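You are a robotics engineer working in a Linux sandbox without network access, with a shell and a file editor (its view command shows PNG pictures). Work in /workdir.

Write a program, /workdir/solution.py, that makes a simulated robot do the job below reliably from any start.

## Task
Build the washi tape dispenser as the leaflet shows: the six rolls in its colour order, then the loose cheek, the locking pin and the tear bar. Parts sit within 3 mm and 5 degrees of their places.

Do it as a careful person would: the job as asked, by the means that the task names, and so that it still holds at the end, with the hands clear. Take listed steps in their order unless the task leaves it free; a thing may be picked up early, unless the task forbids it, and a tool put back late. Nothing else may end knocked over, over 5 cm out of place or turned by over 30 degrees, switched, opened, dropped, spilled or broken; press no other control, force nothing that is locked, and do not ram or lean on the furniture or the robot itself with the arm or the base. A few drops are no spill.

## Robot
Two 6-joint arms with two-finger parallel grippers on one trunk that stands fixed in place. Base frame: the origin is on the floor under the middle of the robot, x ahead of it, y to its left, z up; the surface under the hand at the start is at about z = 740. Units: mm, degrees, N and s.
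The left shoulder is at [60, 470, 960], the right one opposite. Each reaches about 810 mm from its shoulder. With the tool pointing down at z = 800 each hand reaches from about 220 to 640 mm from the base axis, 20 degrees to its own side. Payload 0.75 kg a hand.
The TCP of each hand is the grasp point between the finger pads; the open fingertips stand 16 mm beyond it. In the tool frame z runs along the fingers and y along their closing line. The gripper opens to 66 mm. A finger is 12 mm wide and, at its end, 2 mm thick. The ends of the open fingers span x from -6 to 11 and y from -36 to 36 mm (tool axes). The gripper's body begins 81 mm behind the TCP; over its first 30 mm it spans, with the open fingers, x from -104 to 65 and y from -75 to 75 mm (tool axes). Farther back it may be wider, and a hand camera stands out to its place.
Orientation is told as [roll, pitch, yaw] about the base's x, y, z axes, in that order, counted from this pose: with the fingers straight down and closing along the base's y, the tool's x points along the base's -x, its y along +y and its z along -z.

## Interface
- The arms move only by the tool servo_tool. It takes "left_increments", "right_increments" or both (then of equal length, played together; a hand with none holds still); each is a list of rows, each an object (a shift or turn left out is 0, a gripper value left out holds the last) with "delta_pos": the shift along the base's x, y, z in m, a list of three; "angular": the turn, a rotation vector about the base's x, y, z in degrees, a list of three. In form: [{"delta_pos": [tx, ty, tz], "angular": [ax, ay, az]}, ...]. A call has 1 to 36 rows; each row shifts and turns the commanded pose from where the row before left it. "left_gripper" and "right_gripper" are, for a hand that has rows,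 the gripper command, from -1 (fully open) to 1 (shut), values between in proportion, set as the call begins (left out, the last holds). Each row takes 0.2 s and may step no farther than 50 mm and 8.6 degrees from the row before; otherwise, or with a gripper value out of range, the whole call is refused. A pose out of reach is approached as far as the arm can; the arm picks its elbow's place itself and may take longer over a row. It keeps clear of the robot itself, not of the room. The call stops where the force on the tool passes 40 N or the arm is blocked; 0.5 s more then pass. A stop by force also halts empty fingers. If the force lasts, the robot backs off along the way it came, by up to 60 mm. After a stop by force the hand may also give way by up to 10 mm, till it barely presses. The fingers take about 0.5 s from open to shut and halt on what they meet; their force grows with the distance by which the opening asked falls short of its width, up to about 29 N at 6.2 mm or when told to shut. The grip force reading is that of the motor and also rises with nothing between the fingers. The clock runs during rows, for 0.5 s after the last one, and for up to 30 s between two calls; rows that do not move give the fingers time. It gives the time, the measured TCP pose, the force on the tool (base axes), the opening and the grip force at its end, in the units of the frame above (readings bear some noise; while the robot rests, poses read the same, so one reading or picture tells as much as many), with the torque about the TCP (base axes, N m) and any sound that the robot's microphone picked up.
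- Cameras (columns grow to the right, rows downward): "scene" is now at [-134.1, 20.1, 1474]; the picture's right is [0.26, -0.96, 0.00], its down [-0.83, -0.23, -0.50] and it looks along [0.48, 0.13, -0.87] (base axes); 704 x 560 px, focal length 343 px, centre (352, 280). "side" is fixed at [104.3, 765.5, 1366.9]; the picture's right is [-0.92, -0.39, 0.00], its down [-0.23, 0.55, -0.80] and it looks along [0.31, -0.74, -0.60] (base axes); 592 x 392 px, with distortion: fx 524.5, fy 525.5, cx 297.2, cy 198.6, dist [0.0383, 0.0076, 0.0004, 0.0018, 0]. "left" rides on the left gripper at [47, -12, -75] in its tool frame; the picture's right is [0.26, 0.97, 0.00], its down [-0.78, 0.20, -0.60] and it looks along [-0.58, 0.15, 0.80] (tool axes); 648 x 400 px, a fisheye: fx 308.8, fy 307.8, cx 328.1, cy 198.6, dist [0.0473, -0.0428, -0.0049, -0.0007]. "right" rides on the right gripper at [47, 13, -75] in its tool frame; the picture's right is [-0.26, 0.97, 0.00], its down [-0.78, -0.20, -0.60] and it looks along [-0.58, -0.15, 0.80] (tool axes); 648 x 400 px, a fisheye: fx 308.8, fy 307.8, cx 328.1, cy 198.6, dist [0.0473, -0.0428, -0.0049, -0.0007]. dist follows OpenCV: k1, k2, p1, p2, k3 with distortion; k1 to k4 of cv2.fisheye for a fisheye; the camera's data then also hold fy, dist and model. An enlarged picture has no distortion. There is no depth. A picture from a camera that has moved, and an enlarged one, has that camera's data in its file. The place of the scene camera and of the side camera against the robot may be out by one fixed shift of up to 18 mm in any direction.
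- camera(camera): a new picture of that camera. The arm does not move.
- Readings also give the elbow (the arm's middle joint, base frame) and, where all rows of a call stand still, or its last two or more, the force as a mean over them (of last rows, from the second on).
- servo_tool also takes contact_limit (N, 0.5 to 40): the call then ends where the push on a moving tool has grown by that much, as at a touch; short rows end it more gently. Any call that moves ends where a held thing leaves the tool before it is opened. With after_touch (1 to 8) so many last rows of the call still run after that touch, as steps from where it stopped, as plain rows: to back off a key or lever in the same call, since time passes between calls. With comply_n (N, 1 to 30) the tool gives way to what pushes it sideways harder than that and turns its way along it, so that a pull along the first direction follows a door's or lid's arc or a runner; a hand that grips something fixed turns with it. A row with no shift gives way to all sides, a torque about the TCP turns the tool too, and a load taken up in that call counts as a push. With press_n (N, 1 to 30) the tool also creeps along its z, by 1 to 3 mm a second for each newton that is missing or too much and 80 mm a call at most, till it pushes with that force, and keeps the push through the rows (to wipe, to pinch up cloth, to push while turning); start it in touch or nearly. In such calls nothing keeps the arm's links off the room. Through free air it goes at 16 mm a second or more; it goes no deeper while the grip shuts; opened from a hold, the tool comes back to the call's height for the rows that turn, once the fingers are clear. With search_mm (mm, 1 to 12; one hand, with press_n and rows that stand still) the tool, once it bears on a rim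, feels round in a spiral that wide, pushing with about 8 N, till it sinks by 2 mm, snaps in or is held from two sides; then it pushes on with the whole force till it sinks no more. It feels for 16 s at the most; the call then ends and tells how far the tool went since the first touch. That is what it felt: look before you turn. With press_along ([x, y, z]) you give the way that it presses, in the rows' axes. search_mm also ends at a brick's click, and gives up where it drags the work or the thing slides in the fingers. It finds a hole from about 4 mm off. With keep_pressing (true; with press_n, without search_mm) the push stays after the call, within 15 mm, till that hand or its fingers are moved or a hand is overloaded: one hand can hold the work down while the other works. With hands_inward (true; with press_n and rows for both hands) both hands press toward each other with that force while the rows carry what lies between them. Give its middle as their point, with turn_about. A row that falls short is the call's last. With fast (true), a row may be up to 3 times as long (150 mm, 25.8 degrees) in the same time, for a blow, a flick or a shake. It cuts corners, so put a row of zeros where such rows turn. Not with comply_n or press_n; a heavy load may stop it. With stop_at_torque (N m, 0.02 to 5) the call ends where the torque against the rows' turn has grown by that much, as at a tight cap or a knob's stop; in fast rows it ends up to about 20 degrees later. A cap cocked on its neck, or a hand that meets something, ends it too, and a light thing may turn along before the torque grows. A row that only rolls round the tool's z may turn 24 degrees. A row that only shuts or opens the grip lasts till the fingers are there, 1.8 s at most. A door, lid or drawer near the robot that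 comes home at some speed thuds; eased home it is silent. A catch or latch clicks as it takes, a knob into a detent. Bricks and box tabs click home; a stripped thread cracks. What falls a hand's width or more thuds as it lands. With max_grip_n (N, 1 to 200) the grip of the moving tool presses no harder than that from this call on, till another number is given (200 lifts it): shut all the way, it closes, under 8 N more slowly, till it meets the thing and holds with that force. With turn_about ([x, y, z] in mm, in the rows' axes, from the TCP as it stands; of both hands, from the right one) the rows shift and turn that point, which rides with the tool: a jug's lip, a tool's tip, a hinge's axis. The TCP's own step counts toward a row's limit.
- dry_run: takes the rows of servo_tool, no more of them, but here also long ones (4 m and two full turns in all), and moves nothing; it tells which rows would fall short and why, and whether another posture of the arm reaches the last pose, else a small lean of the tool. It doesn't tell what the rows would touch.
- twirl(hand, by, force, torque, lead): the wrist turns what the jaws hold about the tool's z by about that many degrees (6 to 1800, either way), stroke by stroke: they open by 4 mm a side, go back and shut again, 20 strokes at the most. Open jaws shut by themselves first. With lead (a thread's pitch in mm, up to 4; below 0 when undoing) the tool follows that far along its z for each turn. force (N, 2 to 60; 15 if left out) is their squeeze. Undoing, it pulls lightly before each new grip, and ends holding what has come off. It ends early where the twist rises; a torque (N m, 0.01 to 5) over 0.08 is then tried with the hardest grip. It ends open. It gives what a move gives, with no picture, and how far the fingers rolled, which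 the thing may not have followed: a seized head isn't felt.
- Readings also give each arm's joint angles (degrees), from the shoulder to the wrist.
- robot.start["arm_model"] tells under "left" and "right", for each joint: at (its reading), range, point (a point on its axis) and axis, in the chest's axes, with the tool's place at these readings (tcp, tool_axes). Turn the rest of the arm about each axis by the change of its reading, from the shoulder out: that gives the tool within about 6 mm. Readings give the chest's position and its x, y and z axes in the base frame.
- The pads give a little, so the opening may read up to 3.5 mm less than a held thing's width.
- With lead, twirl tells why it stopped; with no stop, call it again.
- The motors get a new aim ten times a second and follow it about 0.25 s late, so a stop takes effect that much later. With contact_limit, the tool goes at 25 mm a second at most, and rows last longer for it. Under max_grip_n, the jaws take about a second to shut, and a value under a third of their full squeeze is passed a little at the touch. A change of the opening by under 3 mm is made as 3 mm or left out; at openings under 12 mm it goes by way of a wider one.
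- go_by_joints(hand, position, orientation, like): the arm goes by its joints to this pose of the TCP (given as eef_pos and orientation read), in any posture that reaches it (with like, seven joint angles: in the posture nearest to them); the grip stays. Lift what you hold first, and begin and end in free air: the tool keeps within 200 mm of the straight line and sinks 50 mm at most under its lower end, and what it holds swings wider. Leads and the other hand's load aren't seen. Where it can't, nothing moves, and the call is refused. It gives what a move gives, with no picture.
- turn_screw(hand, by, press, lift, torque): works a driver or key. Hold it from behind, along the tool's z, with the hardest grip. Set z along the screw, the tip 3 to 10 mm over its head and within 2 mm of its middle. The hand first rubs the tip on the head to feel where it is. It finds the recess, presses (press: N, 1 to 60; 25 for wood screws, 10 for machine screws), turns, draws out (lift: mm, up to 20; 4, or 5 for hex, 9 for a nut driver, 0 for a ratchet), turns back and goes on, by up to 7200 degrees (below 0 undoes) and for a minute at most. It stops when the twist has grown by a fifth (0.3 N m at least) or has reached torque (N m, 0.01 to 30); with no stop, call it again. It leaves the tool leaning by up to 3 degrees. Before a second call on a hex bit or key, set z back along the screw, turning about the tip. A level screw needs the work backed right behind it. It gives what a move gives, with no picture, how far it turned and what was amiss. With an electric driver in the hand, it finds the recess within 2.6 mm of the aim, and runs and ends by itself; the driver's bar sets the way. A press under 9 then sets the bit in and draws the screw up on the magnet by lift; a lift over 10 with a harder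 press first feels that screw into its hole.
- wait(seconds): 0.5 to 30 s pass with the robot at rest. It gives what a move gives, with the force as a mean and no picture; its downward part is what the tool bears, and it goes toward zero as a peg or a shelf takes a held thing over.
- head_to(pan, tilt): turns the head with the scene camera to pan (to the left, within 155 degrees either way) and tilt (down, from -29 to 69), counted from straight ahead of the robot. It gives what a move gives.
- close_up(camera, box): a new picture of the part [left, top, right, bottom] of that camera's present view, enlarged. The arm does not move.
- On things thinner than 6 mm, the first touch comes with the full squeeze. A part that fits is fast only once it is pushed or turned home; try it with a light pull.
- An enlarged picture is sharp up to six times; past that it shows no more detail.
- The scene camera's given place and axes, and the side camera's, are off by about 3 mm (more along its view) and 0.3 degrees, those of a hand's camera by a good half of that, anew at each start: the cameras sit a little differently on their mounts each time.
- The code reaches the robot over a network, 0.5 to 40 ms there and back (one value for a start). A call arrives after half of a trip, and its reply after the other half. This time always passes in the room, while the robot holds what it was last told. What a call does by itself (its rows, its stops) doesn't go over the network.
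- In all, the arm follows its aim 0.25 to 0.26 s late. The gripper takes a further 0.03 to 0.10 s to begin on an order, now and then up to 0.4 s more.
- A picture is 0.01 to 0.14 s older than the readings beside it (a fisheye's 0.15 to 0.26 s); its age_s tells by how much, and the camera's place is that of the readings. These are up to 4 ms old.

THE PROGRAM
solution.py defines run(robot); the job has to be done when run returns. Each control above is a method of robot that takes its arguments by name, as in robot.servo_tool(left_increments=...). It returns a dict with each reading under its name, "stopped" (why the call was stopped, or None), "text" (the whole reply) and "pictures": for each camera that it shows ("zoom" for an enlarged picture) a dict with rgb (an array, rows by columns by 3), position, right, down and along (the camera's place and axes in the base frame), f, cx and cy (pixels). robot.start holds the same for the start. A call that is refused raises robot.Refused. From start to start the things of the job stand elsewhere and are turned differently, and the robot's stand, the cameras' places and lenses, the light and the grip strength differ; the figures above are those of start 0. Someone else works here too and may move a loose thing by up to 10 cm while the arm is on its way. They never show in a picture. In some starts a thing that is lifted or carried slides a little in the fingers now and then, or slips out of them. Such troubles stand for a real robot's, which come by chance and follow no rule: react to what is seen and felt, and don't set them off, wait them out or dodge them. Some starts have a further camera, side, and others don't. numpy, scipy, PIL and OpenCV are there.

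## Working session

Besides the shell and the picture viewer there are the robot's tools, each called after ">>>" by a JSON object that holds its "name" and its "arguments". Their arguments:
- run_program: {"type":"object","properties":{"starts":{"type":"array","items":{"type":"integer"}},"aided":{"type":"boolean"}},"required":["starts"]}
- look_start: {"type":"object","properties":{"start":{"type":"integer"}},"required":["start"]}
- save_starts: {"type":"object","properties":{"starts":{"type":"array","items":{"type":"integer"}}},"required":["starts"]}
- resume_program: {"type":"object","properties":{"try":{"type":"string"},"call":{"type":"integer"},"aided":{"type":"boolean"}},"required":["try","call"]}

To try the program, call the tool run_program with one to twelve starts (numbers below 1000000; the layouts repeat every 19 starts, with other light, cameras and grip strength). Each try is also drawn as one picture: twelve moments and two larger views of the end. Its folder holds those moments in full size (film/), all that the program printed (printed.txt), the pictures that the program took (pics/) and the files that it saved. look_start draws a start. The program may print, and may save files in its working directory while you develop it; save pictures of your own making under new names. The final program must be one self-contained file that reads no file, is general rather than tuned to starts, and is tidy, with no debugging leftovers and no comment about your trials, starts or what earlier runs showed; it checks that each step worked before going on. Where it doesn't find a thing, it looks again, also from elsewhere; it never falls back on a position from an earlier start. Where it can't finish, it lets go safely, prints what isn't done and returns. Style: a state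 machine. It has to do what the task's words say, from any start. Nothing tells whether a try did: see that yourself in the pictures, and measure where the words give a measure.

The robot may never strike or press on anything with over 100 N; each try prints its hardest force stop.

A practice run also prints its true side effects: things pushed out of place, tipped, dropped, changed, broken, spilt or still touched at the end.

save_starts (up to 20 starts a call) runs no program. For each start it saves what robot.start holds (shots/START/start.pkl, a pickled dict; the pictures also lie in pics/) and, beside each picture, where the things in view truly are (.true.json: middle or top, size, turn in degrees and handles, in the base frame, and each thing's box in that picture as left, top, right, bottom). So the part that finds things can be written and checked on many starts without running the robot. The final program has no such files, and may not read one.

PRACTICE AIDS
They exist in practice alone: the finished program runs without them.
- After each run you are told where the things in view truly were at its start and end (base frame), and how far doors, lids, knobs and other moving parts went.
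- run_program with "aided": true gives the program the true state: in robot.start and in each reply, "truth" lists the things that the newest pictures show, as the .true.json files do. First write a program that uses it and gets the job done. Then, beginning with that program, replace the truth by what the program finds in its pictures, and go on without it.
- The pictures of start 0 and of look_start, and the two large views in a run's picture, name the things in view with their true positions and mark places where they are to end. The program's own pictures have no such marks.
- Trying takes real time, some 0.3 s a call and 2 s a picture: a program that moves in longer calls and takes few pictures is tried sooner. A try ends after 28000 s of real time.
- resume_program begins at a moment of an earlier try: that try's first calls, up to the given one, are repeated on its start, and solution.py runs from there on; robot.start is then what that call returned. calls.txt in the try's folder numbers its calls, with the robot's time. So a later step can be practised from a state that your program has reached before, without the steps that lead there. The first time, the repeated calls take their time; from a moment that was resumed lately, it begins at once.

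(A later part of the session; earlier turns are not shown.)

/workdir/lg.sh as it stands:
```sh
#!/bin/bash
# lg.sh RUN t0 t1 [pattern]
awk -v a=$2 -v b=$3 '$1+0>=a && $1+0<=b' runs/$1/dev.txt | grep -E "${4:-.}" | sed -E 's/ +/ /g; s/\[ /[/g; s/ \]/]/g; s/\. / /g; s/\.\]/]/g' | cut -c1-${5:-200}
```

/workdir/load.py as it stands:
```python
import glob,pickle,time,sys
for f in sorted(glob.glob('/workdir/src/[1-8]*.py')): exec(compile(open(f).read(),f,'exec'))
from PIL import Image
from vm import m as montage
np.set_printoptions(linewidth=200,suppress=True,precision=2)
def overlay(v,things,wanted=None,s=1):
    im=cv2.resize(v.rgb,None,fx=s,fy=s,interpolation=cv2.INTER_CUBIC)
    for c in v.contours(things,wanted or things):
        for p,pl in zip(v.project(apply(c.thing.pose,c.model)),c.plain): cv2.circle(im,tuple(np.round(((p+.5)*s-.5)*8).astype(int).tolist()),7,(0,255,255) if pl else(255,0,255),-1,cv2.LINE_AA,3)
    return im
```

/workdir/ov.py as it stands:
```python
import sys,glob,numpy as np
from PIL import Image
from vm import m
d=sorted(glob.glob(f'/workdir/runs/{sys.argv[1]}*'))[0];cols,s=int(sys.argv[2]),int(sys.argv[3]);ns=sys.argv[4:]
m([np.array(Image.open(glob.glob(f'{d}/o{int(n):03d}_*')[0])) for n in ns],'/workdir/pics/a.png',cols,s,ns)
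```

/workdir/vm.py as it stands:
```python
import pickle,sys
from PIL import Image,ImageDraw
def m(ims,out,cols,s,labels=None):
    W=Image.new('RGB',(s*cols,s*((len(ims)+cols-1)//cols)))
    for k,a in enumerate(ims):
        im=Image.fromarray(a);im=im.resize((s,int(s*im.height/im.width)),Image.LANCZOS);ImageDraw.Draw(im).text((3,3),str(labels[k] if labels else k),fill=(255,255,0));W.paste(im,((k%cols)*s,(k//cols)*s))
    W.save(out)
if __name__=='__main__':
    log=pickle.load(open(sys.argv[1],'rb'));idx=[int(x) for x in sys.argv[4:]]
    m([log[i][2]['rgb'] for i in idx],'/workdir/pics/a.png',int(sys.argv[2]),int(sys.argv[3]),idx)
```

>>> {"name": "run_program", "arguments": {"starts": [38,40,41,42,43,45,47,50,52,54,55,56]}}

```text
start 38: the program ran to its end; ended at 950 s after 670 calls; force stops 0; side effects: none; picture: runs/022_start38/film.png
truly, at the start (base frame, mm): dispenser stand middle [383.0, -12.0, 782.0], turned 162.0 degrees; washi roll middle [288.0, -195.0, 767.0], turned -67.0 degrees; washi roll middle [380.0, 260.0, 767.0], turned -74.0 degrees; washi roll middle [350.0, 366.0, 767.0], turned -74.0 degrees; washi roll middle [309.0, -246.0, 767.0], turned -67.0 degrees; washi roll middle [365.0, 313.0, 767.0], turned -74.0 degrees; washi roll middle [267.0, -144.0, 767.0], turned -67.0 degrees; loose cheek middle [549.0, -203.0, 776.0], turned -105.0 degrees; locking pin middle [532.0, 168.0, 790.0], turned -76.0 degrees; tear bar middle [507.0, 263.0, 776.0], turned -76.0 degrees; roll rest middle [288.0, -195.0, 745.0], turned -67.0 degrees; roll rest middle [365.0, 313.0, 745.0], turned -74.0 degrees; parts block middle [513.0, 241.0, 753.0], turned -76.0 degrees; leaflet middle [729.0, 47.0, 873.0], turned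 -83.0 degrees
truly, at the end (base frame, mm): dispenser stand middle [383.0, -12.0, 782.0], turned 162.0 degrees; washi roll middle [431.0, -34.0, 794.0], turned -108.0 degrees; washi roll middle [416.0, -30.0, 794.0], turned -108.0 degrees; washi roll middle [400.0, -25.0, 794.0], turned -107.0 degrees; washi roll middle [385.0, -20.0, 794.0], turned -108.0 degrees; washi roll middle [370.0, -15.0, 794.0], turned -108.0 degrees; washi roll middle [356.0, -11.0, 794.0], turned 72.0 degrees; loose cheek middle [343.0, 3.0, 788.0], turned 163.0 degrees; locking pin middle [329.0, -2.0, 798.0], turned -111.0 degrees; tear bar middle [404.0, 15.0, 800.0], turned 162.0 degrees; roll rest middle [359.0, 311.0, 745.0], turned -75.0 degrees; roll rest middle [286.0, -196.0, 745.0], turned -67.0 degrees; parts block middle [509.0, 240.0, 753.0], turned -76.0 degrees
[tear bar c553 n70] pick: the tear bar does not come free
[tear bar c591 n74] pick: the tear bar does not come free
The dispenser is built.
calls 670 looks 85 cpu 114

start 40: the program ran to its end; ended at 918 s after 648 calls; force stops 0; side effects: none; picture: runs/022_start40/film.png
truly, at the start (base frame, mm): dispenser stand middle [497.0, 44.0, 782.0], turned -81.0 degrees; washi roll middle [556.0, -206.0, 767.0], turned -75.0 degrees; washi roll middle [347.0, 129.0, 767.0], turned -14.0 degrees; washi roll middle [240.0, 155.0, 767.0], turned -14.0 degrees; washi roll middle [570.0, -259.0, 767.0], turned -75.0 degrees; washi roll middle [293.0, 142.0, 767.0], turned -14.0 degrees; washi roll middle [541.0, -153.0, 767.0], turned -75.0 degrees; loose cheek middle [647.0, -92.0, 776.0], turned -49.0 degrees; locking pin middle [448.0, 203.0, 790.0], turned -42.0 degrees; tear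 bar middle [375.0, 268.0, 776.0], turned -42.0 degrees; parts block middle [392.0, 253.0, 753.0], turned -42.0 degrees; roll rest middle [293.0, 142.0, 745.0], turned -14.0 degrees; leaflet middle [603.0, 331.0, 873.0], turned -31.0 degrees; roll rest middle [556.0, -206.0, 745.0], turned -75.0 degrees
truly, at the end (base frame, mm): dispenser stand middle [453.0, 61.0, 782.0], turned -80.0 degrees; washi roll middle [451.0, 113.0, 794.0], turned 10.0 degrees; washi roll middle [454.0, 98.0, 794.0], turned 10.0 degrees; washi roll middle [456.0, 82.0, 794.0], turned 10.0 degrees; washi roll middle [459.0, 66.0, 794.0], turned 10.0 degrees; washi roll middle [462.0, 51.0, 794.0], turned 10.0 degrees; washi roll middle [464.0, 35.0, 794.0], turned 10.0 degrees; loose cheek middle [457.0, 18.0, 788.0], turned -81.0 degrees; locking pin middle [469.0, 7.0, 798.0], turned 69.0 degrees; tear bar middle [419.0, 67.0, 800.0], turned -80.0 degrees; parts block middle [392.0, 253.0, 753.0], turned -42.0 degrees; leaflet middle [603.0, 331.0, 873.0], turned -31.0 degrees; roll rest middle [293.0, 143.0, 745.0], turned -13.0 degrees
The dispenser is built.
calls 648 looks 85 cpu 115

start 41: the program ran to its end; ended at 1086 s after 768 calls; force stops 0; side effects: none; picture: runs/022_start41/film.png
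truly, at the start (base frame, mm): dispenser stand middle [387.0, -21.0, 782.0], turned -48.0 degrees; washi roll middle [243.0, -319.0, 767.0], turned -79.0 degrees; washi roll middle [266.0, 126.0, 767.0], turned -82.0 degrees; washi roll middle [251.0, 235.0, 767.0], turned -82.0 degrees; washi roll middle [254.0, -373.0, 767.0], turned -79.0 degrees; washi roll middle [258.0, 180.0, 767.0], turned -82.0 degrees; washi roll middle [233.0, -265.0, 767.0], turned -79.0 degrees; loose cheek middle [435.0, -264.0, 776.0], turned -101.0 degrees; locking pin middle [388.0, 171.0, 790.0], turned -90.0 degrees; tear bar middle [389.0, 269.0, 776.0], turned -90.0 degrees; roll rest middle [258.0, 180.0, 745.0], turned -82.0 degrees; parts block middle [389.0, 246.0, 753.0], turned -90.0 degrees; roll rest middle [243.0, -319.0, 745.0], turned -79.0 degrees; leaflet middle [673.0, -35.0, 873.0], turned -83.0 degrees
truly, at the end (base frame, mm): dispenser stand middle [375.0, 22.0, 782.0], turned -55.0 degrees; washi roll middle [352.0, 68.0, 794.0], turned 35.0 degrees; washi roll middle [360.0, 56.0, 794.0], turned 35.0 degrees; washi roll middle [370.0, 42.0, 794.0], turned -145.0 degrees; washi roll middle [379.0, 29.0, 794.0], turned -145.0 degrees; washi roll middle [388.0, 16.0, 794.0], turned 33.0 degrees; washi roll middle [396.0, 3.0, 794.0], turned 35.0 degrees; loose cheek middle [398.0, -15.0, 788.0], turned -55.0 degrees; locking pin middle [413.0, -19.0, 798.0], turned 10.0 degrees; tear bar middle [343.0, 12.0, 800.0], turned -55.0 degrees; roll rest middle [244.0, -319.0, 745.0], turned -80.0 degrees; parts block middle [389.0, 246.0, 753.0], turned -90.0 degrees; roll rest middle [256.0, 180.0, 745.0], turned -81.0 degrees
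[blue roll c28 n3] draw_near: the stand is not where it was
[tear bar c698 n86] pick: the tear bar is not where it was
The dispenser is built.
calls 768 looks 96 cpu 136

start 42: the program ran to its end; ended at 1211 s after 891 calls; force stops 0; side effects: none; picture: runs/022_start42/film.png
truly, at the start (base frame, mm): dispenser stand middle [393.0, 107.0, 782.0], turned 69.0 degrees; washi roll middle [379.0, -223.0, 767.0], turned -71.0 degrees; washi roll middle [439.0, 326.0, 767.0], turned -109.0 degrees; washi roll middle [476.0, 430.0, 767.0], turned -109.0 degrees; washi roll middle [397.0, -275.0, 767.0], turned -71.0 degrees; washi roll middle [458.0, 378.0, 767.0], turned -109.0 degrees; washi roll middle [361.0, -171.0, 767.0], turned -71.0 degrees; loose cheek middle [530.0, -145.0, 776.0], turned -111.0 degrees; locking pin middle [582.0, 164.0, 790.0], turned -82.0 degrees; tear bar middle [568.0, 261.0, 776.0], turned -82.0 degrees; roll rest middle [379.0, -223.0, 745.0], turned -71.0 degrees; roll rest middle [458.0, 378.0, 745.0], turned -109.0 degrees; parts block middle [572.0, 239.0, 753.0], turned -82.0 degrees
truly, at the end (base frame, mm): dispenser stand middle [353.0, -27.0, 782.0], turned 78.0 degrees; washi roll middle [335.0, -77.0, 794.0], turned 168.0 degrees; washi roll middle [338.0, -62.0, 794.0], turned -12.0 degrees; washi roll middle [342.0, -47.0, 794.0], turned 168.0 degrees; washi roll middle [345.0, -30.0, 794.0], turned -12.0 degrees; washi roll middle [349.0, -15.0, 794.0], turned 168.0 degrees; washi roll middle [352.0, 0.0, 794.0], turned -12.0 degrees; loose cheek middle [365.0, 15.0, 788.0], turned 78.0 degrees; locking pin middle [358.0, 28.0, 798.0], turned 153.0 degrees; tear bar middle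 [382.0, -47.0, 800.0], turned -102.0 degrees; roll rest middle [460.0, 377.0, 745.0], turned -108.0 degrees; roll rest middle [374.0, -225.0, 745.0], turned -71.0 degrees; parts block middle [568.0, 239.0, 753.0], turned -83.0 degrees
[blue roll c125 n13] insert: the stand is not where it was
[orange roll c523 n60] pick: the orange roll does not come free
[cheek c649 n76] pick: the fingers are held up at the cheek
The dispenser is built.
calls 891 looks 109 cpu 137

start 43: the program ran to its end; ended at 620 s after 379 calls; force stops 0; side effects: none; picture: runs/022_start43/film.png
truly, at the start (base frame, mm): dispenser stand middle [469.0, 38.0, 782.0], turned -15.0 degrees; washi roll middle [387.0, -257.0, 767.0], turned -93.0 degrees; washi roll middle [416.0, 270.0, 767.0], turned -54.0 degrees; washi roll middle [351.0, 359.0, 767.0], turned -54.0 degrees; washi roll middle [384.0, -312.0, 767.0], turned -93.0 degrees; washi roll middle [384.0, 314.0, 767.0], turned -54.0 degrees; washi roll middle [390.0, -202.0, 767.0], turned -93.0 degrees; loose cheek middle [578.0, -92.0, 776.0], turned -97.0 degrees; locking pin middle [631.0, 275.0, 790.0], turned -90.0 degrees; tear bar middle [630.0, 373.0, 776.0], turned -90.0 degrees; roll rest middle [387.0, -257.0, 745.0], turned -93.0 degrees; roll rest middle [384.0, 314.0, 745.0], turned -54.0 degrees
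truly, at the end (base frame, mm): dispenser stand middle [388.0, 11.0, 782.0], turned -15.0 degrees; washi roll middle [340.0, 32.0, 794.0], turned 75.0 degrees; washi roll middle [355.0, 28.0, 794.0], turned -105.0 degrees; washi roll middle [369.0, 24.0, 794.0], turned -105.0 degrees; washi roll middle [335.0, -107.0, 762.0], turned 90.0 degrees; washi roll middle [384.0, 315.0, 767.0], turned 35.0 degrees; washi roll middle [388.0, -202.0, 767.0], turned 178.0 degrees; loose cheek middle [578.0, -92.0, 776.0], turned -97.0 degrees; locking pin middle [631.0, 275.0, 790.0], turned -90.0 degrees; tear bar middle [630.0, 373.0, 776.0], turned -90.0 degrees; roll rest middle [384.0, 315.0, 745.0], turned -54.0 degrees; roll rest middle [387.0, -257.0, 745.0], turned -92.0 degrees
[green roll c261 n32] carry: the stand is not where it was
[green roll c272 n35] carry: the stand is not where it was
[green roll c283 n38] carry: the stand is not where it was
[green roll c327 n42] carry: the stand is not where it was
[green roll c338 n45] carry: the stand is not where it was
[green roll c349 n48] carry: the stand is not where it was
Not in place: green roll, purple roll, orange roll, cheek, pin, tear bar
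calls 379 looks 49 cpu 66

start 45: the program ran to its end; ended at 1020 s after 702 calls; force stops 0; side effects: none; picture: runs/022_start45/film.png
truly, at the start (base frame, mm): dispenser stand middle [451.0, 55.0, 782.0], turned 94.0 degrees; washi roll middle [338.0, -257.0, 767.0], turned -114.0 degrees; washi roll middle [309.0, 214.0, 767.0], turned -94.0 degrees; washi roll middle [317.0, 324.0, 767.0], turned -94.0 degrees; washi roll middle [316.0, -307.0, 767.0], turned -114.0 degrees; washi roll middle [313.0, 269.0, 767.0], turned -94.0 degrees; washi roll middle [360.0, -207.0, 767.0], turned -114.0 degrees; loose cheek middle [396.0, -111.0, 776.0], turned -98.0 degrees; locking pin middle [556.0, 155.0, 790.0], turned -92.0 degrees; tear bar middle [559.0, 253.0, 776.0], turned -92.0 degrees; roll rest middle [338.0, -257.0, 745.0], turned -114.0 degrees; roll rest middle [313.0, 269.0, 745.0], turned -94.0 degrees
truly, at the end (base frame, mm): dispenser stand middle [355.0, 17.0, 782.0], turned 95.0 degrees; washi roll middle [352.0, -35.0, 794.0], turned 4.0 degrees; washi roll middle [350.0, -19.0, 794.0], turned 5.0 degrees; washi roll middle [349.0, -3.0, 794.0], turned -176.0 degrees; washi roll middle [348.0, 12.0, 794.0], turned 4.0 degrees; washi roll middle [347.0, 28.0, 794.0], turned 5.0 degrees; washi roll middle [345.0, 44.0, 794.0], turned 5.0 degrees; loose cheek middle [355.0, 60.0, 788.0], turned 95.0 degrees; locking pin middle [343.0, 72.0, 798.0], turned 141.0 degrees; tear bar middle [387.0, 7.0, 800.0], turned -85.0 degrees; roll rest middle [314.0, 269.0, 745.0], turned -94.0 degrees; roll rest middle [338.0, -257.0, 745.0], turned -113.0 degrees; parts block middle [558.0, 230.0, 753.0], turned -92.0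 degrees
[blue roll c27 n4] draw_near: the stand is not where it was
The dispenser is built.
calls 702 looks 97 cpu 138

start 47: the program ran to its end; ended at 1135 s after 828 calls; force stops 0; side effects: none; picture: runs/022_start47/film.png
truly, at the start (base frame, mm): dispenser stand middle [417.0, 10.0, 782.0], turned -66.0 degrees; washi roll middle [327.0, -197.0, 767.0], turned -54.0 degrees; washi roll middle [395.0, 264.0, 767.0], turned -71.0 degrees; washi roll middle [359.0, 368.0, 767.0], turned -71.0 degrees; washi roll middle [359.0, -242.0, 767.0], turned -54.0 degrees; washi roll middle [377.0, 316.0, 767.0], turned -71.0 degrees; washi roll middle [294.0, -153.0, 767.0], turned -54.0 degrees; loose cheek middle [533.0, -165.0, 776.0], turned -94.0 degrees; locking pin middle [524.0, 204.0, 790.0], turned -115.0 degrees; tear bar middle [565.0, 293.0, 776.0], turned -115.0 degrees; roll rest middle [327.0, -197.0, 745.0], turned -54.0 degrees; roll rest middle [377.0, 316.0, 745.0], turned -71.0 degrees; parts block middle [556.0, 272.0, 753.0], turned -115.0 degrees
truly, at the end (base frame, mm): dispenser stand middle [344.0, 77.0, 782.0], turned -66.0 degrees; washi roll middle [329.0, 127.0, 794.0], turned 24.0 degrees; washi roll middle [335.0, 114.0, 794.0], turned 24.0 degrees; washi roll middle [341.0, 99.0, 794.0], turned 24.0 degrees; washi roll middle [348.0, 85.0, 794.0], turned 24.0 degrees; washi roll middle [355.0, 70.0, 794.0], turned 25.0 degrees; washi roll middle [361.0, 56.0, 794.0], turned 25.0 degrees; loose cheek middle [360.0, 37.0, 788.0], turned -65.0 degrees; locking pin middle [373.0, 30.0, 798.0], turned -97.0 degrees; tear bar middle [309.0, 76.0, 800.0], turned 115.0 degrees; roll rest middle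 [371.0, 314.0, 745.0], turned -70.0 degrees; roll rest middle [327.0, -197.0, 745.0], turned -51.0 degrees; parts block middle [555.0, 273.0, 753.0], turned -115.0 degrees
[blue roll c76 n7] pick: the fingers are held up at the blue roll
[blue roll c107 n11] pick: the fingers are held up at the blue roll
[red roll c286 n32] pick: the red roll does not come free
The dispenser is built.
calls 828 looks 103 cpu 141

start 50: the program ran to its end; ended at 931 s after 661 calls; force stops 0; side effects: none; picture: runs/022_start50/film.png
truly, at the start (base frame, mm): dispenser stand middle [425.0, -2.0, 782.0], turned 94.0 degrees; washi roll middle [314.0, -252.0, 767.0], turned -94.0 degrees; washi roll middle [300.0, 215.0, 767.0], turned -66.0 degrees; washi roll middle [255.0, 315.0, 767.0], turned -66.0 degrees; washi roll middle [310.0, -306.0, 767.0], turned -94.0 degrees; washi roll middle [277.0, 265.0, 767.0], turned -66.0 degrees; washi roll middle [318.0, -197.0, 767.0], turned -94.0 degrees; loose cheek middle [557.0, -176.0, 776.0], turned -99.0 degrees; locking pin middle [477.0, 157.0, 790.0], turned -99.0 degrees; tear bar middle [492.0, 254.0, 776.0], turned -99.0 degrees; roll rest middle [314.0, -252.0, 745.0], turned -94.0 degrees; parts block middle [489.0, 232.0, 753.0], turned -99.0 degrees; roll rest middle [277.0, 265.0, 745.0], turned -66.0 degrees; leaflet middle [690.0, 87.0, 873.0], turned -99.0 degrees
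truly, at the end (base frame, mm): dispenser stand middle [312.0, -46.0, 782.0], turned 95.0 degrees; washi roll middle [309.0, -98.0, 794.0], turned 5.0 degrees; washi roll middle [308.0, -83.0, 794.0], turned 5.0 degrees; washi roll middle [307.0, -67.0, 794.0], turned -175.0 degrees; washi roll middle [305.0, -51.0, 794.0], turned 5.0 degrees; washi roll middle [304.0, -36.0, 794.0], turned 5.0 degrees; washi roll middle [302.0, -20.0, 794.0], turned 5.0 degrees; loose cheek middle [311.0, -2.0, 788.0], turned 95.0 degrees; locking pin middle [300.0, 8.0, 798.0], turned -129.0 degrees; tear bar middle [345.0, -55.0, 800.0], turned -85.0 degrees; roll rest middle [274.0, 264.0, 745.0], turned -65.0 degrees; roll rest middle [313.0, -251.0, 745.0], turned -95.0 degrees; parts block middle [488.0, 232.0, 753.0], turned -99.0 degrees
The dispenser is built.
calls 661 looks 83 cpu 118

start 52: the program ran to its end; ended at 1360 s after 958 calls; force stops 0; side effects: none; picture: runs/022_start52/film.png
truly, at the start (base frame, mm): dispenser stand middle [513.0, 42.0, 782.0], turned -19.0 degrees; washi roll middle [609.0, -238.0, 767.0], turned -58.0 degrees; washi roll middle [312.0, 19.0, 767.0], turned -43.0 degrees; washi roll middle [232.0, 95.0, 767.0], turned -43.0 degrees; washi roll middle [638.0, -285.0, 767.0], turned -58.0 degrees; washi roll middle [272.0, 57.0, 767.0], turned -43.0 degrees; washi roll middle [579.0, -192.0, 767.0], turned -58.0 degrees; loose cheek middle [688.0, -113.0, 776.0], turned -28.0 degrees; locking pin middle [457.0, 298.0, 790.0], turned -22.0 degrees; tear bar middle [366.0, 335.0, 776.0], turned -22.0 degrees; roll rest middle [272.0, 57.0, 745.0], turned -43.0 degrees; parts block middle [387.0, 327.0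, 753.0], turned -22.0 degrees; roll rest middle [609.0, -238.0, 745.0], turned -58.0 degrees
truly, at the end (base frame, mm): dispenser stand middle [466.0, 11.0, 782.0], turned -19.0 degrees; washi roll middle [419.0, 34.0, 794.0], turned 70.0 degrees; washi roll middle [434.0, 30.0, 794.0], turned 71.0 degrees; washi roll middle [449.0, 24.0, 794.0], turned 71.0 degrees; washi roll middle [463.0, 19.0, 794.0], turned 71.0 degrees; washi roll middle [479.0, 13.0, 794.0], turned 71.0 degrees; washi roll middle [493.0, 9.0, 794.0], turned 71.0 degrees; loose cheek middle [506.0, -7.0, 788.0], turned -19.0 degrees; locking pin middle [521.0, -1.0, 798.0], turned 48.0 degrees; tear bar middle [439.0, -23.0, 812.0], turned -20.0 degrees; parts block middle [388.0, 328.0, 753.0], turned -22.0 degrees
[tear bar c742 n93] insert: the tear bar is not seen in the left hand
[tear bar c773 n96] insert: the tear bar is not seen in the left hand
[tear bar c800 n99] insert: the tear bar is not seen in the left hand
[tear bar c830 n102] insert: the tear bar is not seen in the left hand
[tear bar c853 n104] carry: the tear bar is not seen in the left hand
[tear bar c875 n107] insert: the tear bar is not seen in the left hand
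[tear bar c925 n108] search: the tear bar is not to be found
[tear bar c952 n110] search: the tear bar is not to be found
Not in place: tear bar
calls 958 looks 112 cpu 251

start 54: the program ran to its end; ended at 1042 s after 778 calls; force stops 0; side effects: none; picture: runs/022_start54/film.png
truly, at the start (base frame, mm): dispenser stand middle [528.0, -29.0, 782.0], turned 63.0 degrees; washi roll middle [411.0, -292.0, 767.0], turned -94.0 degrees; washi roll middle [337.0, 183.0, 767.0], turned -91.0 degrees; washi roll middle [340.0, 293.0, 767.0], turned -91.0 degrees; washi roll middle [407.0, -347.0, 767.0], turned -94.0 degrees; washi roll middle [339.0, 238.0, 767.0], turned -91.0 degrees; washi roll middle [414.0, -237.0, 767.0], turned -94.0 degrees; loose cheek middle [535.0, -258.0, 776.0], turned -82.0 degrees; locking pin middle [477.0, 238.0, 790.0], turned -77.0 degrees; tear bar middle [455.0, 334.0, 776.0], turned -77.0 degrees; roll rest middle [339.0, 238.0, 745.0], turned -91.0 degrees; roll rest middle [411.0, -292.0, 745.0], turned -94.0 degrees; parts block middle [460.0, 312.0, 753.0], turned -77.0 degrees
truly, at the end (base frame, mm): dispenser stand middle [339.0, -47.0, 782.0], turned 67.0 degrees; washi roll middle [312.0, -92.0, 794.0], turned 157.0 degrees; washi roll middle [318.0, -78.0, 794.0], turned -23.0 degrees; washi roll middle [323.0, -64.0, 794.0], turned -23.0 degrees; washi roll middle [330.0, -51.0, 794.0], turned 157.0 degrees; washi roll middle [335.0, -37.0, 794.0], turned 157.0 degrees; washi roll middle [341.0, -22.0, 794.0], turned 157.0 degrees; loose cheek middle [358.0, -8.0, 788.0], turned 67.0 degrees; locking pin middle [354.0, 6.0, 798.0], turned -47.0 degrees; tear bar middle [363.0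, -70.0, 800.0], turned -112.0 degrees; roll rest middle [415.0, -292.0, 745.0], turned -94.0 degrees; parts block middle [460.0, 311.0, 753.0], turned -77.0 degrees; roll rest middle [344.0, 238.0, 745.0], turned -91.0 degrees
Not in place: orange roll
calls 778 looks 94 cpu 133

start 55: the program ran to its end; ended at 1009 s after 734 calls; force stops 0; side effects: none; picture: runs/022_start55/film.png
truly, at the start (base frame, mm): dispenser stand middle [378.0, 53.0, 782.0], turned 82.0 degrees; washi roll middle [232.0, -125.0, 767.0], turned -92.0 degrees; washi roll middle [271.0, 302.0, 767.0], turned -69.0 degrees; washi roll middle [232.0, 405.0, 767.0], turned -69.0 degrees; washi roll middle [230.0, -180.0, 767.0], turned -92.0 degrees; washi roll middle [252.0, 353.0, 767.0], turned -69.0 degrees; washi roll middle [233.0, -70.0, 767.0], turned -92.0 degrees; loose cheek middle [512.0, -142.0, 776.0], turned -64.0 degrees; locking pin middle [452.0, 333.0, 790.0], turned -91.0 degrees; tear bar middle [453.0, 431.0, 776.0], turned -91.0 degrees; roll rest middle [232.0, -125.0, 745.0], turned -92.0 degrees; parts block middle [453.0, 409.0, 753.0], turned -91.0 degrees; leaflet middle [652.0, 166.0, 873.0], turned -94.0 degrees; roll rest middle [252.0, 353.0, 745.0], turned -69.0 degrees
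truly, at the end (base frame, mm): dispenser stand middle [336.0, -42.0, 782.0], turned 83.0 degrees; washi roll middle [323.0, -93.0, 794.0], turned -7.0 degrees; washi roll middle [325.0, -78.0, 794.0], turned 173.0 degrees; washi roll middle [327.0, -62.0, 794.0], turned 173.0 degrees; washi roll middle [328.0, -47.0, 794.0], turned -7.0 degrees; washi roll middle [330.0, -30.0, 794.0], turned 173.0 degrees; washi roll middle [332.0, -15.0, 794.0], turned -7.0 degrees; loose cheek middle [343.0, 0.0, 788.0], turned 83.0 degrees; locking pin middle [336.0, 14.0, 798.0], turned -92.0 degrees; tear bar middle [367.0, -58.0, 800.0], turned -96.0 degrees; roll rest middle [255.0, 355.0, 745.0], turned -69.0 degrees; parts block middle [453.0, 409.0, 753.0], turned -91.0 degrees; roll rest middle [230.0, -124.0, 745.0], turned -92.0 degrees
[blue roll c30 n4] draw_near: the stand is not where it was
The dispenser is built.
calls 734 looks 91 cpu 130

start 56: the program ran to its end; ended at 1003 s after 704 calls; force stops 0; side effects: none; picture: runs/022_start56/film.png
truly, at the start (base frame, mm): dispenser stand middle [410.0, -4.0, 782.0], turned 109.0 degrees; washi roll middle [284.0, -279.0, 767.0], turned -108.0 degrees; washi roll middle [406.0, 275.0, 767.0], turned -81.0 degrees; washi roll middle [389.0, 384.0, 767.0], turned -81.0 degrees; washi roll middle [267.0, -332.0, 767.0], turned -108.0 degrees; washi roll middle [398.0, 330.0, 767.0], turned -81.0 degrees; washi roll middle [301.0, -227.0, 767.0], turned -108.0 degrees; loose cheek middle [505.0, -224.0, 776.0], turned -85.0 degrees; locking pin middle [529.0, 186.0, 790.0], turned -72.0 degrees; tear bar middle [499.0, 279.0, 776.0], turned -72.0 degrees; roll rest middle [284.0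, -279.0, 745.0], turned -108.0 degrees; roll rest middle [398.0, 330.0, 745.0], turned -81.0 degrees; parts block middle [506.0, 258.0, 753.0], turned -72.0 degrees; leaflet middle [706.0, -7.0, 873.0], turned -100.0 degrees
truly, at the end (base frame, mm): dispenser stand middle [332.0, -43.0, 782.0], turned 109.0 degrees; washi roll middle [342.0, -95.0, 794.0], turned 19.0 degrees; washi roll middle [337.0, -80.0, 794.0], turned 19.0 degrees; washi roll middle [332.0, -65.0, 794.0], turned -161.0 degrees; washi roll middle [327.0, -50.0, 794.0], turned 18.0 degrees; washi roll middle [322.0, -36.0, 794.0], turned 19.0 degrees; washi roll middle [316.0, -20.0, 794.0], turned 19.0 degrees; loose cheek middle [321.0, -2.0, 788.0], turned 109.0 degrees; locking pin middle [308.0, 7.0, 798.0], turned -130.0 degrees; tear bar middle [367.0, -46.0, 800.0], turned -71.0 degrees; roll rest middle [398.0, 330.0, 745.0], turned -81.0 degrees; roll rest middle [283.0, -279.0, 745.0], turned -109.0 degrees; parts block middle [506.0, 258.0, 753.0], turned -71.0 degrees
[cheek c486 n60] pick: the fingers are held up at the cheek
The dispenser is built.
calls 704 looks 87 cpu 107
```

```bash
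cd /workdir; ls runs/022_start43 | grep -v '^o[0-9]'; cat runs/022_start43/printed.txt | head -20; ./lg.sh 022_start43 400 620 'look|TROUBLE|plan|==|inspect' 220 | head -50
```

```text
calls.txt
dev.txt
end.pkl
film
film.png
looks.pkl
moves.pkl
pics
printed.txt
solution.py
[green roll c261 n32] carry: the stand is not where it was
[green roll c272 n35] carry: the stand is not where it was
[green roll c283 n38] carry: the stand is not where it was
[green roll c327 n42] carry: the stand is not where it was
[green roll c338 n45] carry: the stand is not where it was
[green roll c349 n48] carry: the stand is not where it was
Not in place: green roll, purple roll, orange roll, cheek, pin, tear bar
calls 379 looks 49 cpu 66
 400.9 look 35 c272 | sta 0.36/247 || grip [0 0 0 0 0 0] tool [0 0 0 0 0 0] at [88.1 4.6 103.3] [23.6 -1.2 0] w 42.4
 400.9 TROUBLE Trouble('the stand is not where it was')
 400.9 == recover green roll call 272
 414.0 == resume green roll call 274
 414.0 inspect 36 blue roll [-0.3 0 0] yellow roll [-1 0 0] red roll [-1.7 0 0]
 414.0 look 37 c280 | gre 0.86/742 || grip [-0.2 0 -0 -0 0.1 -0.1] tool [0 0 0 0 0 0] w 42.4
 414.0 plan right 1.0 stand [-4.4 7 55.2] lean 1 26 cpu 1.8
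 414.0 == carry green roll call 280
 427.9 look 38 c283 | sta 0.39/260 || grip [0 0 0 0 0 0] tool [0 0 0 0 0 0] at [88.3 3.8 102.6] [23.6 -1.2 -0.2] w 42.4
 427.9 TROUBLE Trouble('the stand is not where it was')
 427.9 == recover green roll call 283
 440.6 == resume green roll call 285
 459.0 plan right 0.0 table [340 -100 762.2] lean 1 1 cpu 0.4
 459.0 == release green roll call 296
 473.9 == choose green roll call 303
 473.9 inspect 39 blue roll [-0.3 0 0] yellow roll [-1 0 0] red roll [-1.7 0 0]
 473.9 == prepare green roll call 309
 473.9 plan right 1.0 stand [-4.4 7 55.2] lean 10 26 cpu 1.6
 473.9 == pick green roll call 309
 487.4 look 40 c312 | gre 0.90/598 || grip tool [-1.4 0 0.9 -0.4 -0 0.5] w 62.4
 490.4 look 41 c314 | gre 0.85/730 || grip tool [-0.6 -0.9 0.8 -0.1 0.1 -0.5] w 62.4
 502.3 == carry green roll call 324
 513.6 look 42 c327 | sta 0.41/230 || grip [0 0 0 0 0 0] tool [0 0 0 0 0 0] at [88.1 7.8 97.6] [23.3 -0.8 0.3] w 41.6
 513.6 TROUBLE Trouble('the stand is not where it was')
 513.6 == recover green roll call 327
 526.1 == resume green roll call 329
 526.1 inspect 43 blue roll [-0.3 0 0] yellow roll [-1 0 0] red roll [-1.7 0 0]
 526.1 look 44 c335 | gre 0.84/758 || grip [0.3 2.2 -0.9 -0 0.2 -0] tool [0 0 0 0 0 0] w 41.6
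 526.1 plan right 1.0 stand [-4.4 7 55.2] lean 1 26 cpu 1.9
 526.1 == carry green roll call 335
 539.9 look 45 c338 | sta 0.39/243 || grip [0 0 0 0 0 0] tool [0 0 0 0 0 0] at [88.3 4 104.1] [23.7 -1.3 -0.3] w 41.6
 539.9 TROUBLE Trouble('the stand is not where it was')
 539.9 == recover green roll call 338
 552.7 == resume green roll call 340
 552.7 inspect 46 blue roll [-0.3 0 0] yellow roll [-1 0 0] red roll [-1.7 0 0]
 552.7 look 47 c346 | gre 0.86/755 || grip [0 -0.4 -0.5 0 -0.4 -0.1] tool [0 0 0 0 0 0] w 41.6
 552.7 plan right 0.9 stand [-4.4 7 55.2] lean 1 26 cpu 1.9
 552.7 == carry green roll call 346
 566.5 look 48 c349 | sta 0.40/253 || grip [0 0 0 0 0 0] tool [0 0 0 0 0 0] at [87.3 4 103.7] [23.5 -1.1 0] w 41.6
 566.5 TROUBLE Trouble('the stand is not where it was')
 566.5 == recover green roll call 349
 579.2 == resume green roll call 351
 599.8 plan right 0.0 table [340 -100 762.2] lean 1 1 cpu 0.4
 599.8 == release green roll call 364
 617.1 == choose green roll call 373
 617.1 inspect 49 blue roll [-0.3 0 0] yellow roll [-1 0 0] red roll [-1.7 0 0]
 617.1 == finish green roll call 379
```

```bash
cd /workdir; python3 ov.py 022_start43 2 520 32 42 45 48; ./lg.sh 022_start43 0 400 'look|TROUBLE|plan|inspect' 170 | tail -32
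```

```text
 125.6 look 8 c78 | sta 0.93/1308 || grip [0.6 1.9 0.3 -0 0.4 0.3] tool [-3.8 2.3 -3.4 -0.9 0.5 -0.1] at [82.3 8.3 97.3] [32.6 1 -0.3] w 42.4
 136.3 look 9 c88 | sta 0.93/945 || grip [-0.2 0.2 0.1 0 -0 -0.1] tool [-0 -0.4 0 0.4 0.2 -0.1] at [84.3 6.3 57.3] [32.2 0.1 0] w 42.4
 142.3 look 10 c94 | sta 0.96/1116 || grip [0.1 0.3 -0.2 -0 0.1 0.1] tool [-0.5 -0.7 -0.1 0.1 -0.1 0] at [46.1 6 56.4] [32.1 -0.1 -0.2] w 42.4
 156.1 look 11 c107 | sta 0.89/1733 || grip [0.1 -0.2 -0.1 0 -0.1 -0.1] tool [-0.5 -1.3 -0.7 -0.5 -0.6 -0.2] at [-41.7 5.7 55.4] [31.7 -0.7 0.1] w 42.4
 158.7 look 12 c110 | sta 0.90/2270 | blu 0.87/138 || grip [-0.1 -0.4 0.2 -0 0.1 0.1] tool [-0 -0.1 -0.2 -0.3 0.2 0.1] at [-52 6 54.5] [31.7 0.4 -0] w 42.4
 174.5 inspect 13 blue roll [-0.2 0 0]
 174.5 plan left 2.9 stand [-36.4 7 55.2] lean 10 26 cpu 0.5
 182.2 look 14 c124 | yel 0.91/594 || grip tool [-3.4 2.3 -0.2 -0.1 -1.2 0.1] w 62.4
 184.4 look 15 c126 | yel 0.91/807 || grip tool [1.2 0.2 0.2 0.3 -0.2 0.1] w 62.4
 205.6 look 16 c139 | sta 0.94/1060 || grip [-0 0 -0.9 -0 0.6 -0.2] tool [-0.5 -0.7 0.2 -0.3 0.9 -0.2] at [86.9 7.8 100.4] [-25.1 1.4 -0.4] w 42.4
 210.5 look 17 c144 | sta 0.86/887 || grip [0.1 -0.2 0.1 0 -0.2 -0] tool [-0.2 0.4 0.4 -0.1 -0 -0] at [83.3 7.6 57] [-23.9 -0.2 -0.2] w 42.4
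 219.8 look 18 c153 | sta 0.97/1323 | yel 0.86/515 || grip [0.2 0.1 -0.2 -0 0.4 -0] tool [0.3 -0.1 -0.6 -0.2 -0.3 0] at [46.8 6.9 55.5] [-24.2 0.1 -0.2] w 42.4
 231.8 look 19 c164 | sta 0.91/1491 || grip [-0 0.5 0.1 -0 -0.5 0] tool [0.3 -0.6 0.2 -0.1 0 0] at [-25.9 6.8 55.9] [-24 -0.4 0.1] w 42.4
 235.6 look 20 c168 | sta 0.91/1706 || grip [-0.4 -0.1 -0.2 -0 -0.5 0] tool [-0.4 0.2 -0.5 0 -0 0] at [-36.7 7.3 54.2] [-24.1 -0.5 -0.2] w 42.4
 250.8 inspect 21 blue roll [-0.3 0 -0] yellow roll [-1 0 0]
 250.8 plan left 2.4 stand [-20.4 7 55.2] lean 10 26 cpu 0.6
 258.4 look 22 c182 | red 0.92/599 || grip tool [0.6 1.8 1 -0.1 -0.6 0] w 61.6
 260.8 look 23 c184 | red 0.89/797 || grip tool [0.5 0.5 -0.3 0 0.1 -0.1] w 61.6
 286.7 look 24 c200 | sta 0.95/1051 || grip [-0.1 0.3 -0.7 -0 -0.1 -0] tool [0.3 -0.7 -0.1 -0.1 0.5 -0.2] at [87.8 8.8 100.3] [-24.8 0.4 -0.2] w 42.1
 295.0 look 25 c208 | sta 0.89/927 || grip [-0.3 -0.3 -0.1 0 -0.3 -0] tool [-0.3 0.5 0.2 -0 0 0] at [83.8 7.2 56.8] [-24.1 -0.2 0.2] w 42.1
 302.1 look 26 c215 | sta 0.97/1332 | red 0.87/511 || grip [0.3 -0.2 0.1 0 0.3 -0] tool [0.1 -0.4 0.1 -0.2 -0.2 0] at [47.3 6.4 56] [-24 -0 -0.2] w 42.1
 311.8 look 27 c224 | sta 0.90/1197 | red 0.82/436 || grip [-0.1 0.1 -0.3 -0 -0.2 0] tool [0.1 -0 -1.1 -0.1 -0.2 0] at [-11 7.4 54.7] [-23.9 -0.1 -0] w 42.1
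 315.0 look 28 c227 | sta 0.88/1309 | red 0.86/150 || grip [-0.2 0.1 -0.1 0 0.1 0] tool [-0.1 0.4 0.6 0.2 0.1 0.1] at [-20.9 7.6 56] [-23.7 0.1 0.1] w 42.1
 330.7 inspect 29 blue roll [-0.3 0 0] yellow roll [-1 0 0] red roll [-1.7 0 0]
 330.7 plan right 1.0 stand [-4.4 7 55.2] lean 10 26 cpu 0.7
 340.4 look 30 c241 | gre 0.88/588 || grip tool [-2.4 0.1 0.4 -0.2 0.4 0.3] w 62.4
 343.8 look 31 c244 | gre 0.88/794 || grip tool [0 -0.1 0.6 0 0.4 -0] w 62.4
 374.1 look 32 c261 | sta 0.39/252 || grip [0 0 0 0 0 0] tool [0 0 0 0 0 0] at [90 6.2 98.2] [23.2 -0.2 -0.1] w 42.4
 374.1 TROUBLE Trouble('the stand is not where it was')
 387.0 inspect 33 blue roll [-0.3 0 0] yellow roll [-1 0 0] red roll [-1.7 0 0]
 387.0 look 34 c269 || grip [-0.7 2 -0.2 -0 0.2 -0.3] tool [0 0 0 0 0 0] w 42.4
 387.0 plan right 1.0 stand [-4.4 7 55.2] lean 1 26 cpu 1.9
```

View /workdir/pics/a.png

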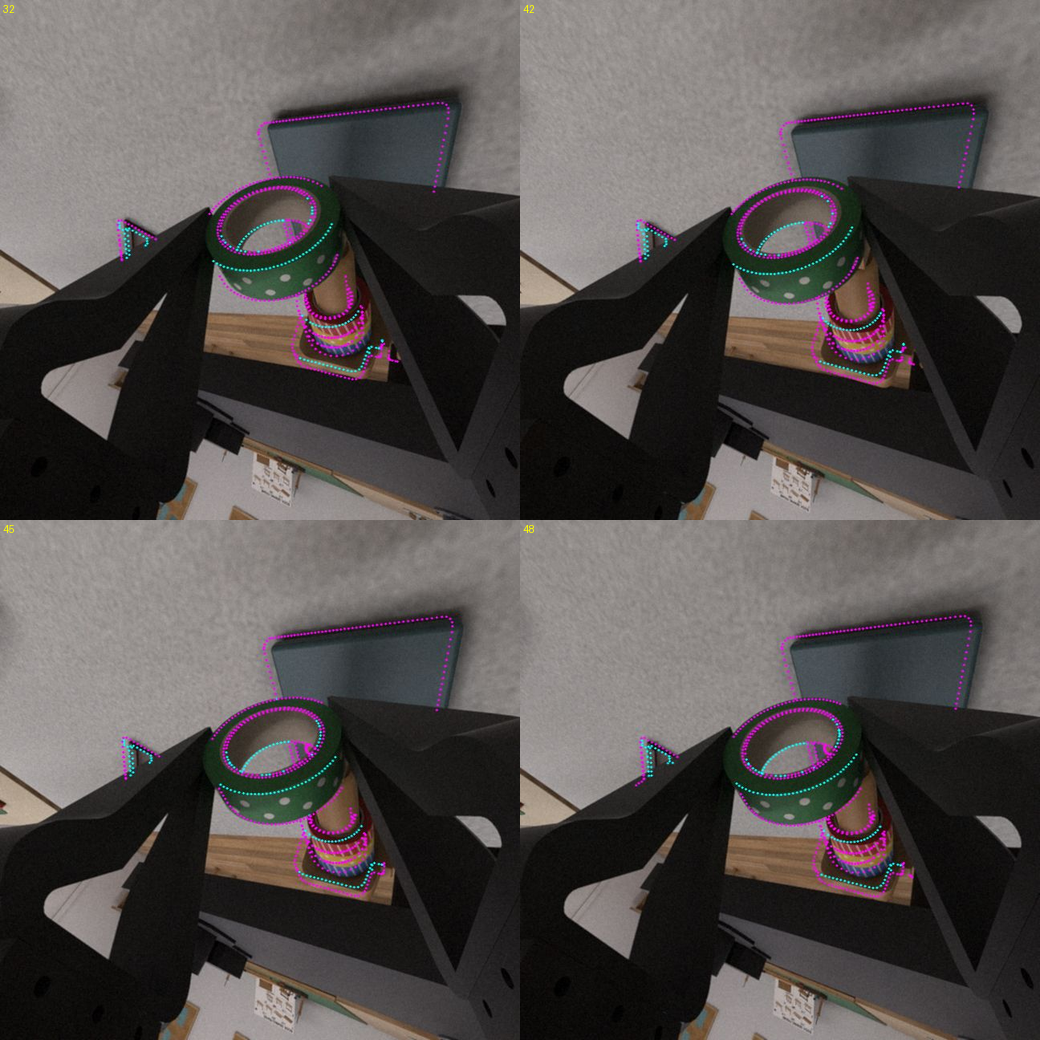

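```bash
cd /workdir; cat rl.py; cat r8.py; cat r9.py; cat src/25_palette.py
```

```text
exec(open('/workdir/load.py').read())
import json
class Fake:
    Refused=Exception
    def __init__(s,st): s.start=pickle.load(open('/workdir/shots/0/start.pkl','rb'))
    def close_up(s,**k): return {'pictures':{'zoom':s.pic}}
def rundir(r): return sorted(glob.glob(f'/workdir/runs/{r}*'))[0]
def picture(d,call):
    k=[int(l.split()[0]) for l in open(d+'/calls.txt') if 'close_up' in l].index(call)
    f=sorted(glob.glob(f'{d}/pics/*_zoom.png'),key=lambda f:int(f.split('/')[-1].split('_')[0]))[k];p=json.load(open(f[:-3]+'json'));p['rgb']=np.array(Image.open(f).convert('RGB'));return p
def restore(r,n):
    d=rundir(r);L=[l for l in pickle.load(open(d+'/looks.pkl','rb')) if l['n']==n][-1]
    rb=Fake(0);job=Job(rb);rb.pic=picture(d,L['call']);arm=job.arms[L['arm']=='right'];arm.white=L['white']
    arm.bias,arm.spread,arm.joints,arm.opening=L['bias'].copy(),L['spread'].copy(),L['joints'],L['opening'];arm.grip.local=L['grip'];arm.settled=L.get('settled',L['grip'])
    arm.tool.local=arm.tool_at(arm.joints)
    for f,sd in zip(arm.fingers,(1,-1)): f.local=shift(y=sd*arm.opening/2)
    for t,(loc,par) in zip(job.head.things,L['things']):
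        t.local=loc;t.parent={None:None,'stand':job.stand,'grip':arm.grip}[par]
        if par=='grip': arm.held=t
    return job,arm,(job.head.things[L['target']] if L['target'] is not None else None)
# r8.py x0 y0 size RUN:n ... : replay single look, enlarged raw and overlay with quality
exec(open('/workdir/rl.py').read())
x,y,s=map(int,sys.argv[1:4]);ims=[]
for a in sys.argv[4:]:
    r,n=a.split(':');job,arm,target=restore(r,int(n));g,t0=arm.grip.local,arm.tool.local
    try: job.eye.look(arm,target,True)
    except Trouble as e: print(e)
    view=arm.picture();things=job.head.known()+arm.fingers
    k=600/s;im=np.uint8(np.clip(cv2.resize(view.rgb[y:y+s,x:x+s],(600,600),interpolation=cv2.INTER_CUBIC)*1.2,0,255));ims.append(im.copy())
    for c in view.contours(things,[t for t in job.head.known() if t.name!='deck']):
        c.match(3)
        for p,q,pl,o in zip(view.project(apply(c.thing.pose,c.model)),c.quality,c.plain,c.open):
            cv2.circle(im,tuple(np.round(((p+.5-(x,y))*k-.5)*8).astype(int).tolist()),12,(0,255,255) if pl else (0,0,255) if not o else (int(255*(1-q)),int(255*q),0),-1,cv2.LINE_AA,3)
    ims.append(im);print(a,change(g,arm.grip.local),change(t0,arm.tool.local))
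montage(ims,'pics/a.png',2,600)
# r9.py size RUN:n ... crops about the held pin: raw, material map
exec(open('/workdir/rl.py').read())
s=int(sys.argv[1]);ims=[];ims2=[]
COL=np.array([(200,200,200),(0,0,0),(0,128,128),(230,170,110),(110,50,20),(255,255,0),(0,0,255),(200,200,0),(255,0,0),(0,255,0),(160,0,200),(255,128,0)],float)
for a in sys.argv[2:]:
    r,n=a.split(':');job,arm,target=restore(r,int(n));v=arm.picture();p=arm.held or target
    c=v.project(apply(p.pose,(0,0,30))).astype(int);x,y=np.clip(c-s//2,0,648-s)
    ims.append(np.uint8(np.clip(cv2.resize(v.rgb[y:y+s,x:x+s],(300,300),interpolation=cv2.INTER_CUBIC)*1.4,0,255)))
    ims2.append(cv2.resize(np.uint8(np.einsum('kij,kc->ijc',v.share,COL))[y:y+s,x:x+s],(300,300),interpolation=cv2.INTER_NEAREST))
montage(ims+ims2,'pics/a.png',len(ims),300)
# Tones of each material, counted from the table's: mean, spread and the three correlations.
PALETTE = (
    ('grey', (0.00, 0.00, -0.14), (0.019, 0.024, 0.165), (-0.25, -0.11, 0.10)),
    ('grey', (0.03, -0.04, -0.66), (0.035, 0.045, 0.217), (-0.72, -0.17, 0.17)),
    ('black', (0.02, 0.00, -1.67), (0.030, 0.036, 0.286), (0.10, -0.16, 0.18)),
    ('teal', (-0.21, 0.04, -0.87), (0.039, 0.027, 0.225), (-0.13, -0.05, 0.43)),
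    ('wood', (0.26, -0.32, -0.54), (0.033, 0.054, 0.246), (-0.71, -0.17, 0.20)),
    ('wood', (0.165, -0.16, -0.55), (0.033, 0.040, 0.180), (-0.60, 0.00, 0.00)),
    ('walnut', (0.23, -0.14, -1.18), (0.057, 0.070, 0.265), (-0.82, -0.25, 0.22)),
    ('brass', (0.41, -0.91, -1.42), (0.071, 0.104, 0.254), (-0.28, -0.85, 0.19)),
    ('brass', (0.24, -0.76, -0.53), (0.019, 0.050, 0.168), (-0.32, -0.30, 0.19)),
    ('blue', (-0.27, 0.38, -0.67), (0.054, 0.049, 0.331), (-0.79, 0.51, -0.43)),
    ('blue', (-0.39, 0.47, -0.59), (0.055, 0.038, 0.161), (-0.73, 0.13, -0.01)),
    ('yellow', (0.17, -0.79, -0.47), (0.029, 0.106, 0.337), (-0.65, -0.72, 0.52)),
    ('yellow', (0.17, -0.92, -0.30), (0.021, 0.075, 0.180), (-0.27, -0.49, 0.21)),
    ('red', (0.85, -0.05, -0.68), (0.133, 0.031, 0.183), (-0.30, -0.52, 0.45)),
    ('red', (0.94, -0.07, -1.25), (0.060, 0.030, 0.310), (-0.21, 0.55, -0.26)),
    ('green', (-0.41, -0.35, -0.71), (0.052, 0.042, 0.295), (0.68, 0.30, 0.49)),
    ('green', (-0.54, -0.42, -0.63), (0.037, 0.035, 0.174), (0.57, -0.04, 0.28)),
    ('purple', (0.29, 0.46, -0.64), (0.056, 0.070, 0.380), (0.82, -0.78, -0.55)),
    ('purple', (0.35, 0.59, -0.49), (0.031, 0.045, 0.154), (0.70, -0.19, -0.03)),
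    ('orange', (0.55, -0.63, -0.91), (0.053, 0.115, 0.351), (-0.83, -0.54, 0.30)),
    ('orange', (0.55, -0.67, -0.44), (0.037, 0.114, 0.169), (-0.82, -0.51, 0.54)),
)
```

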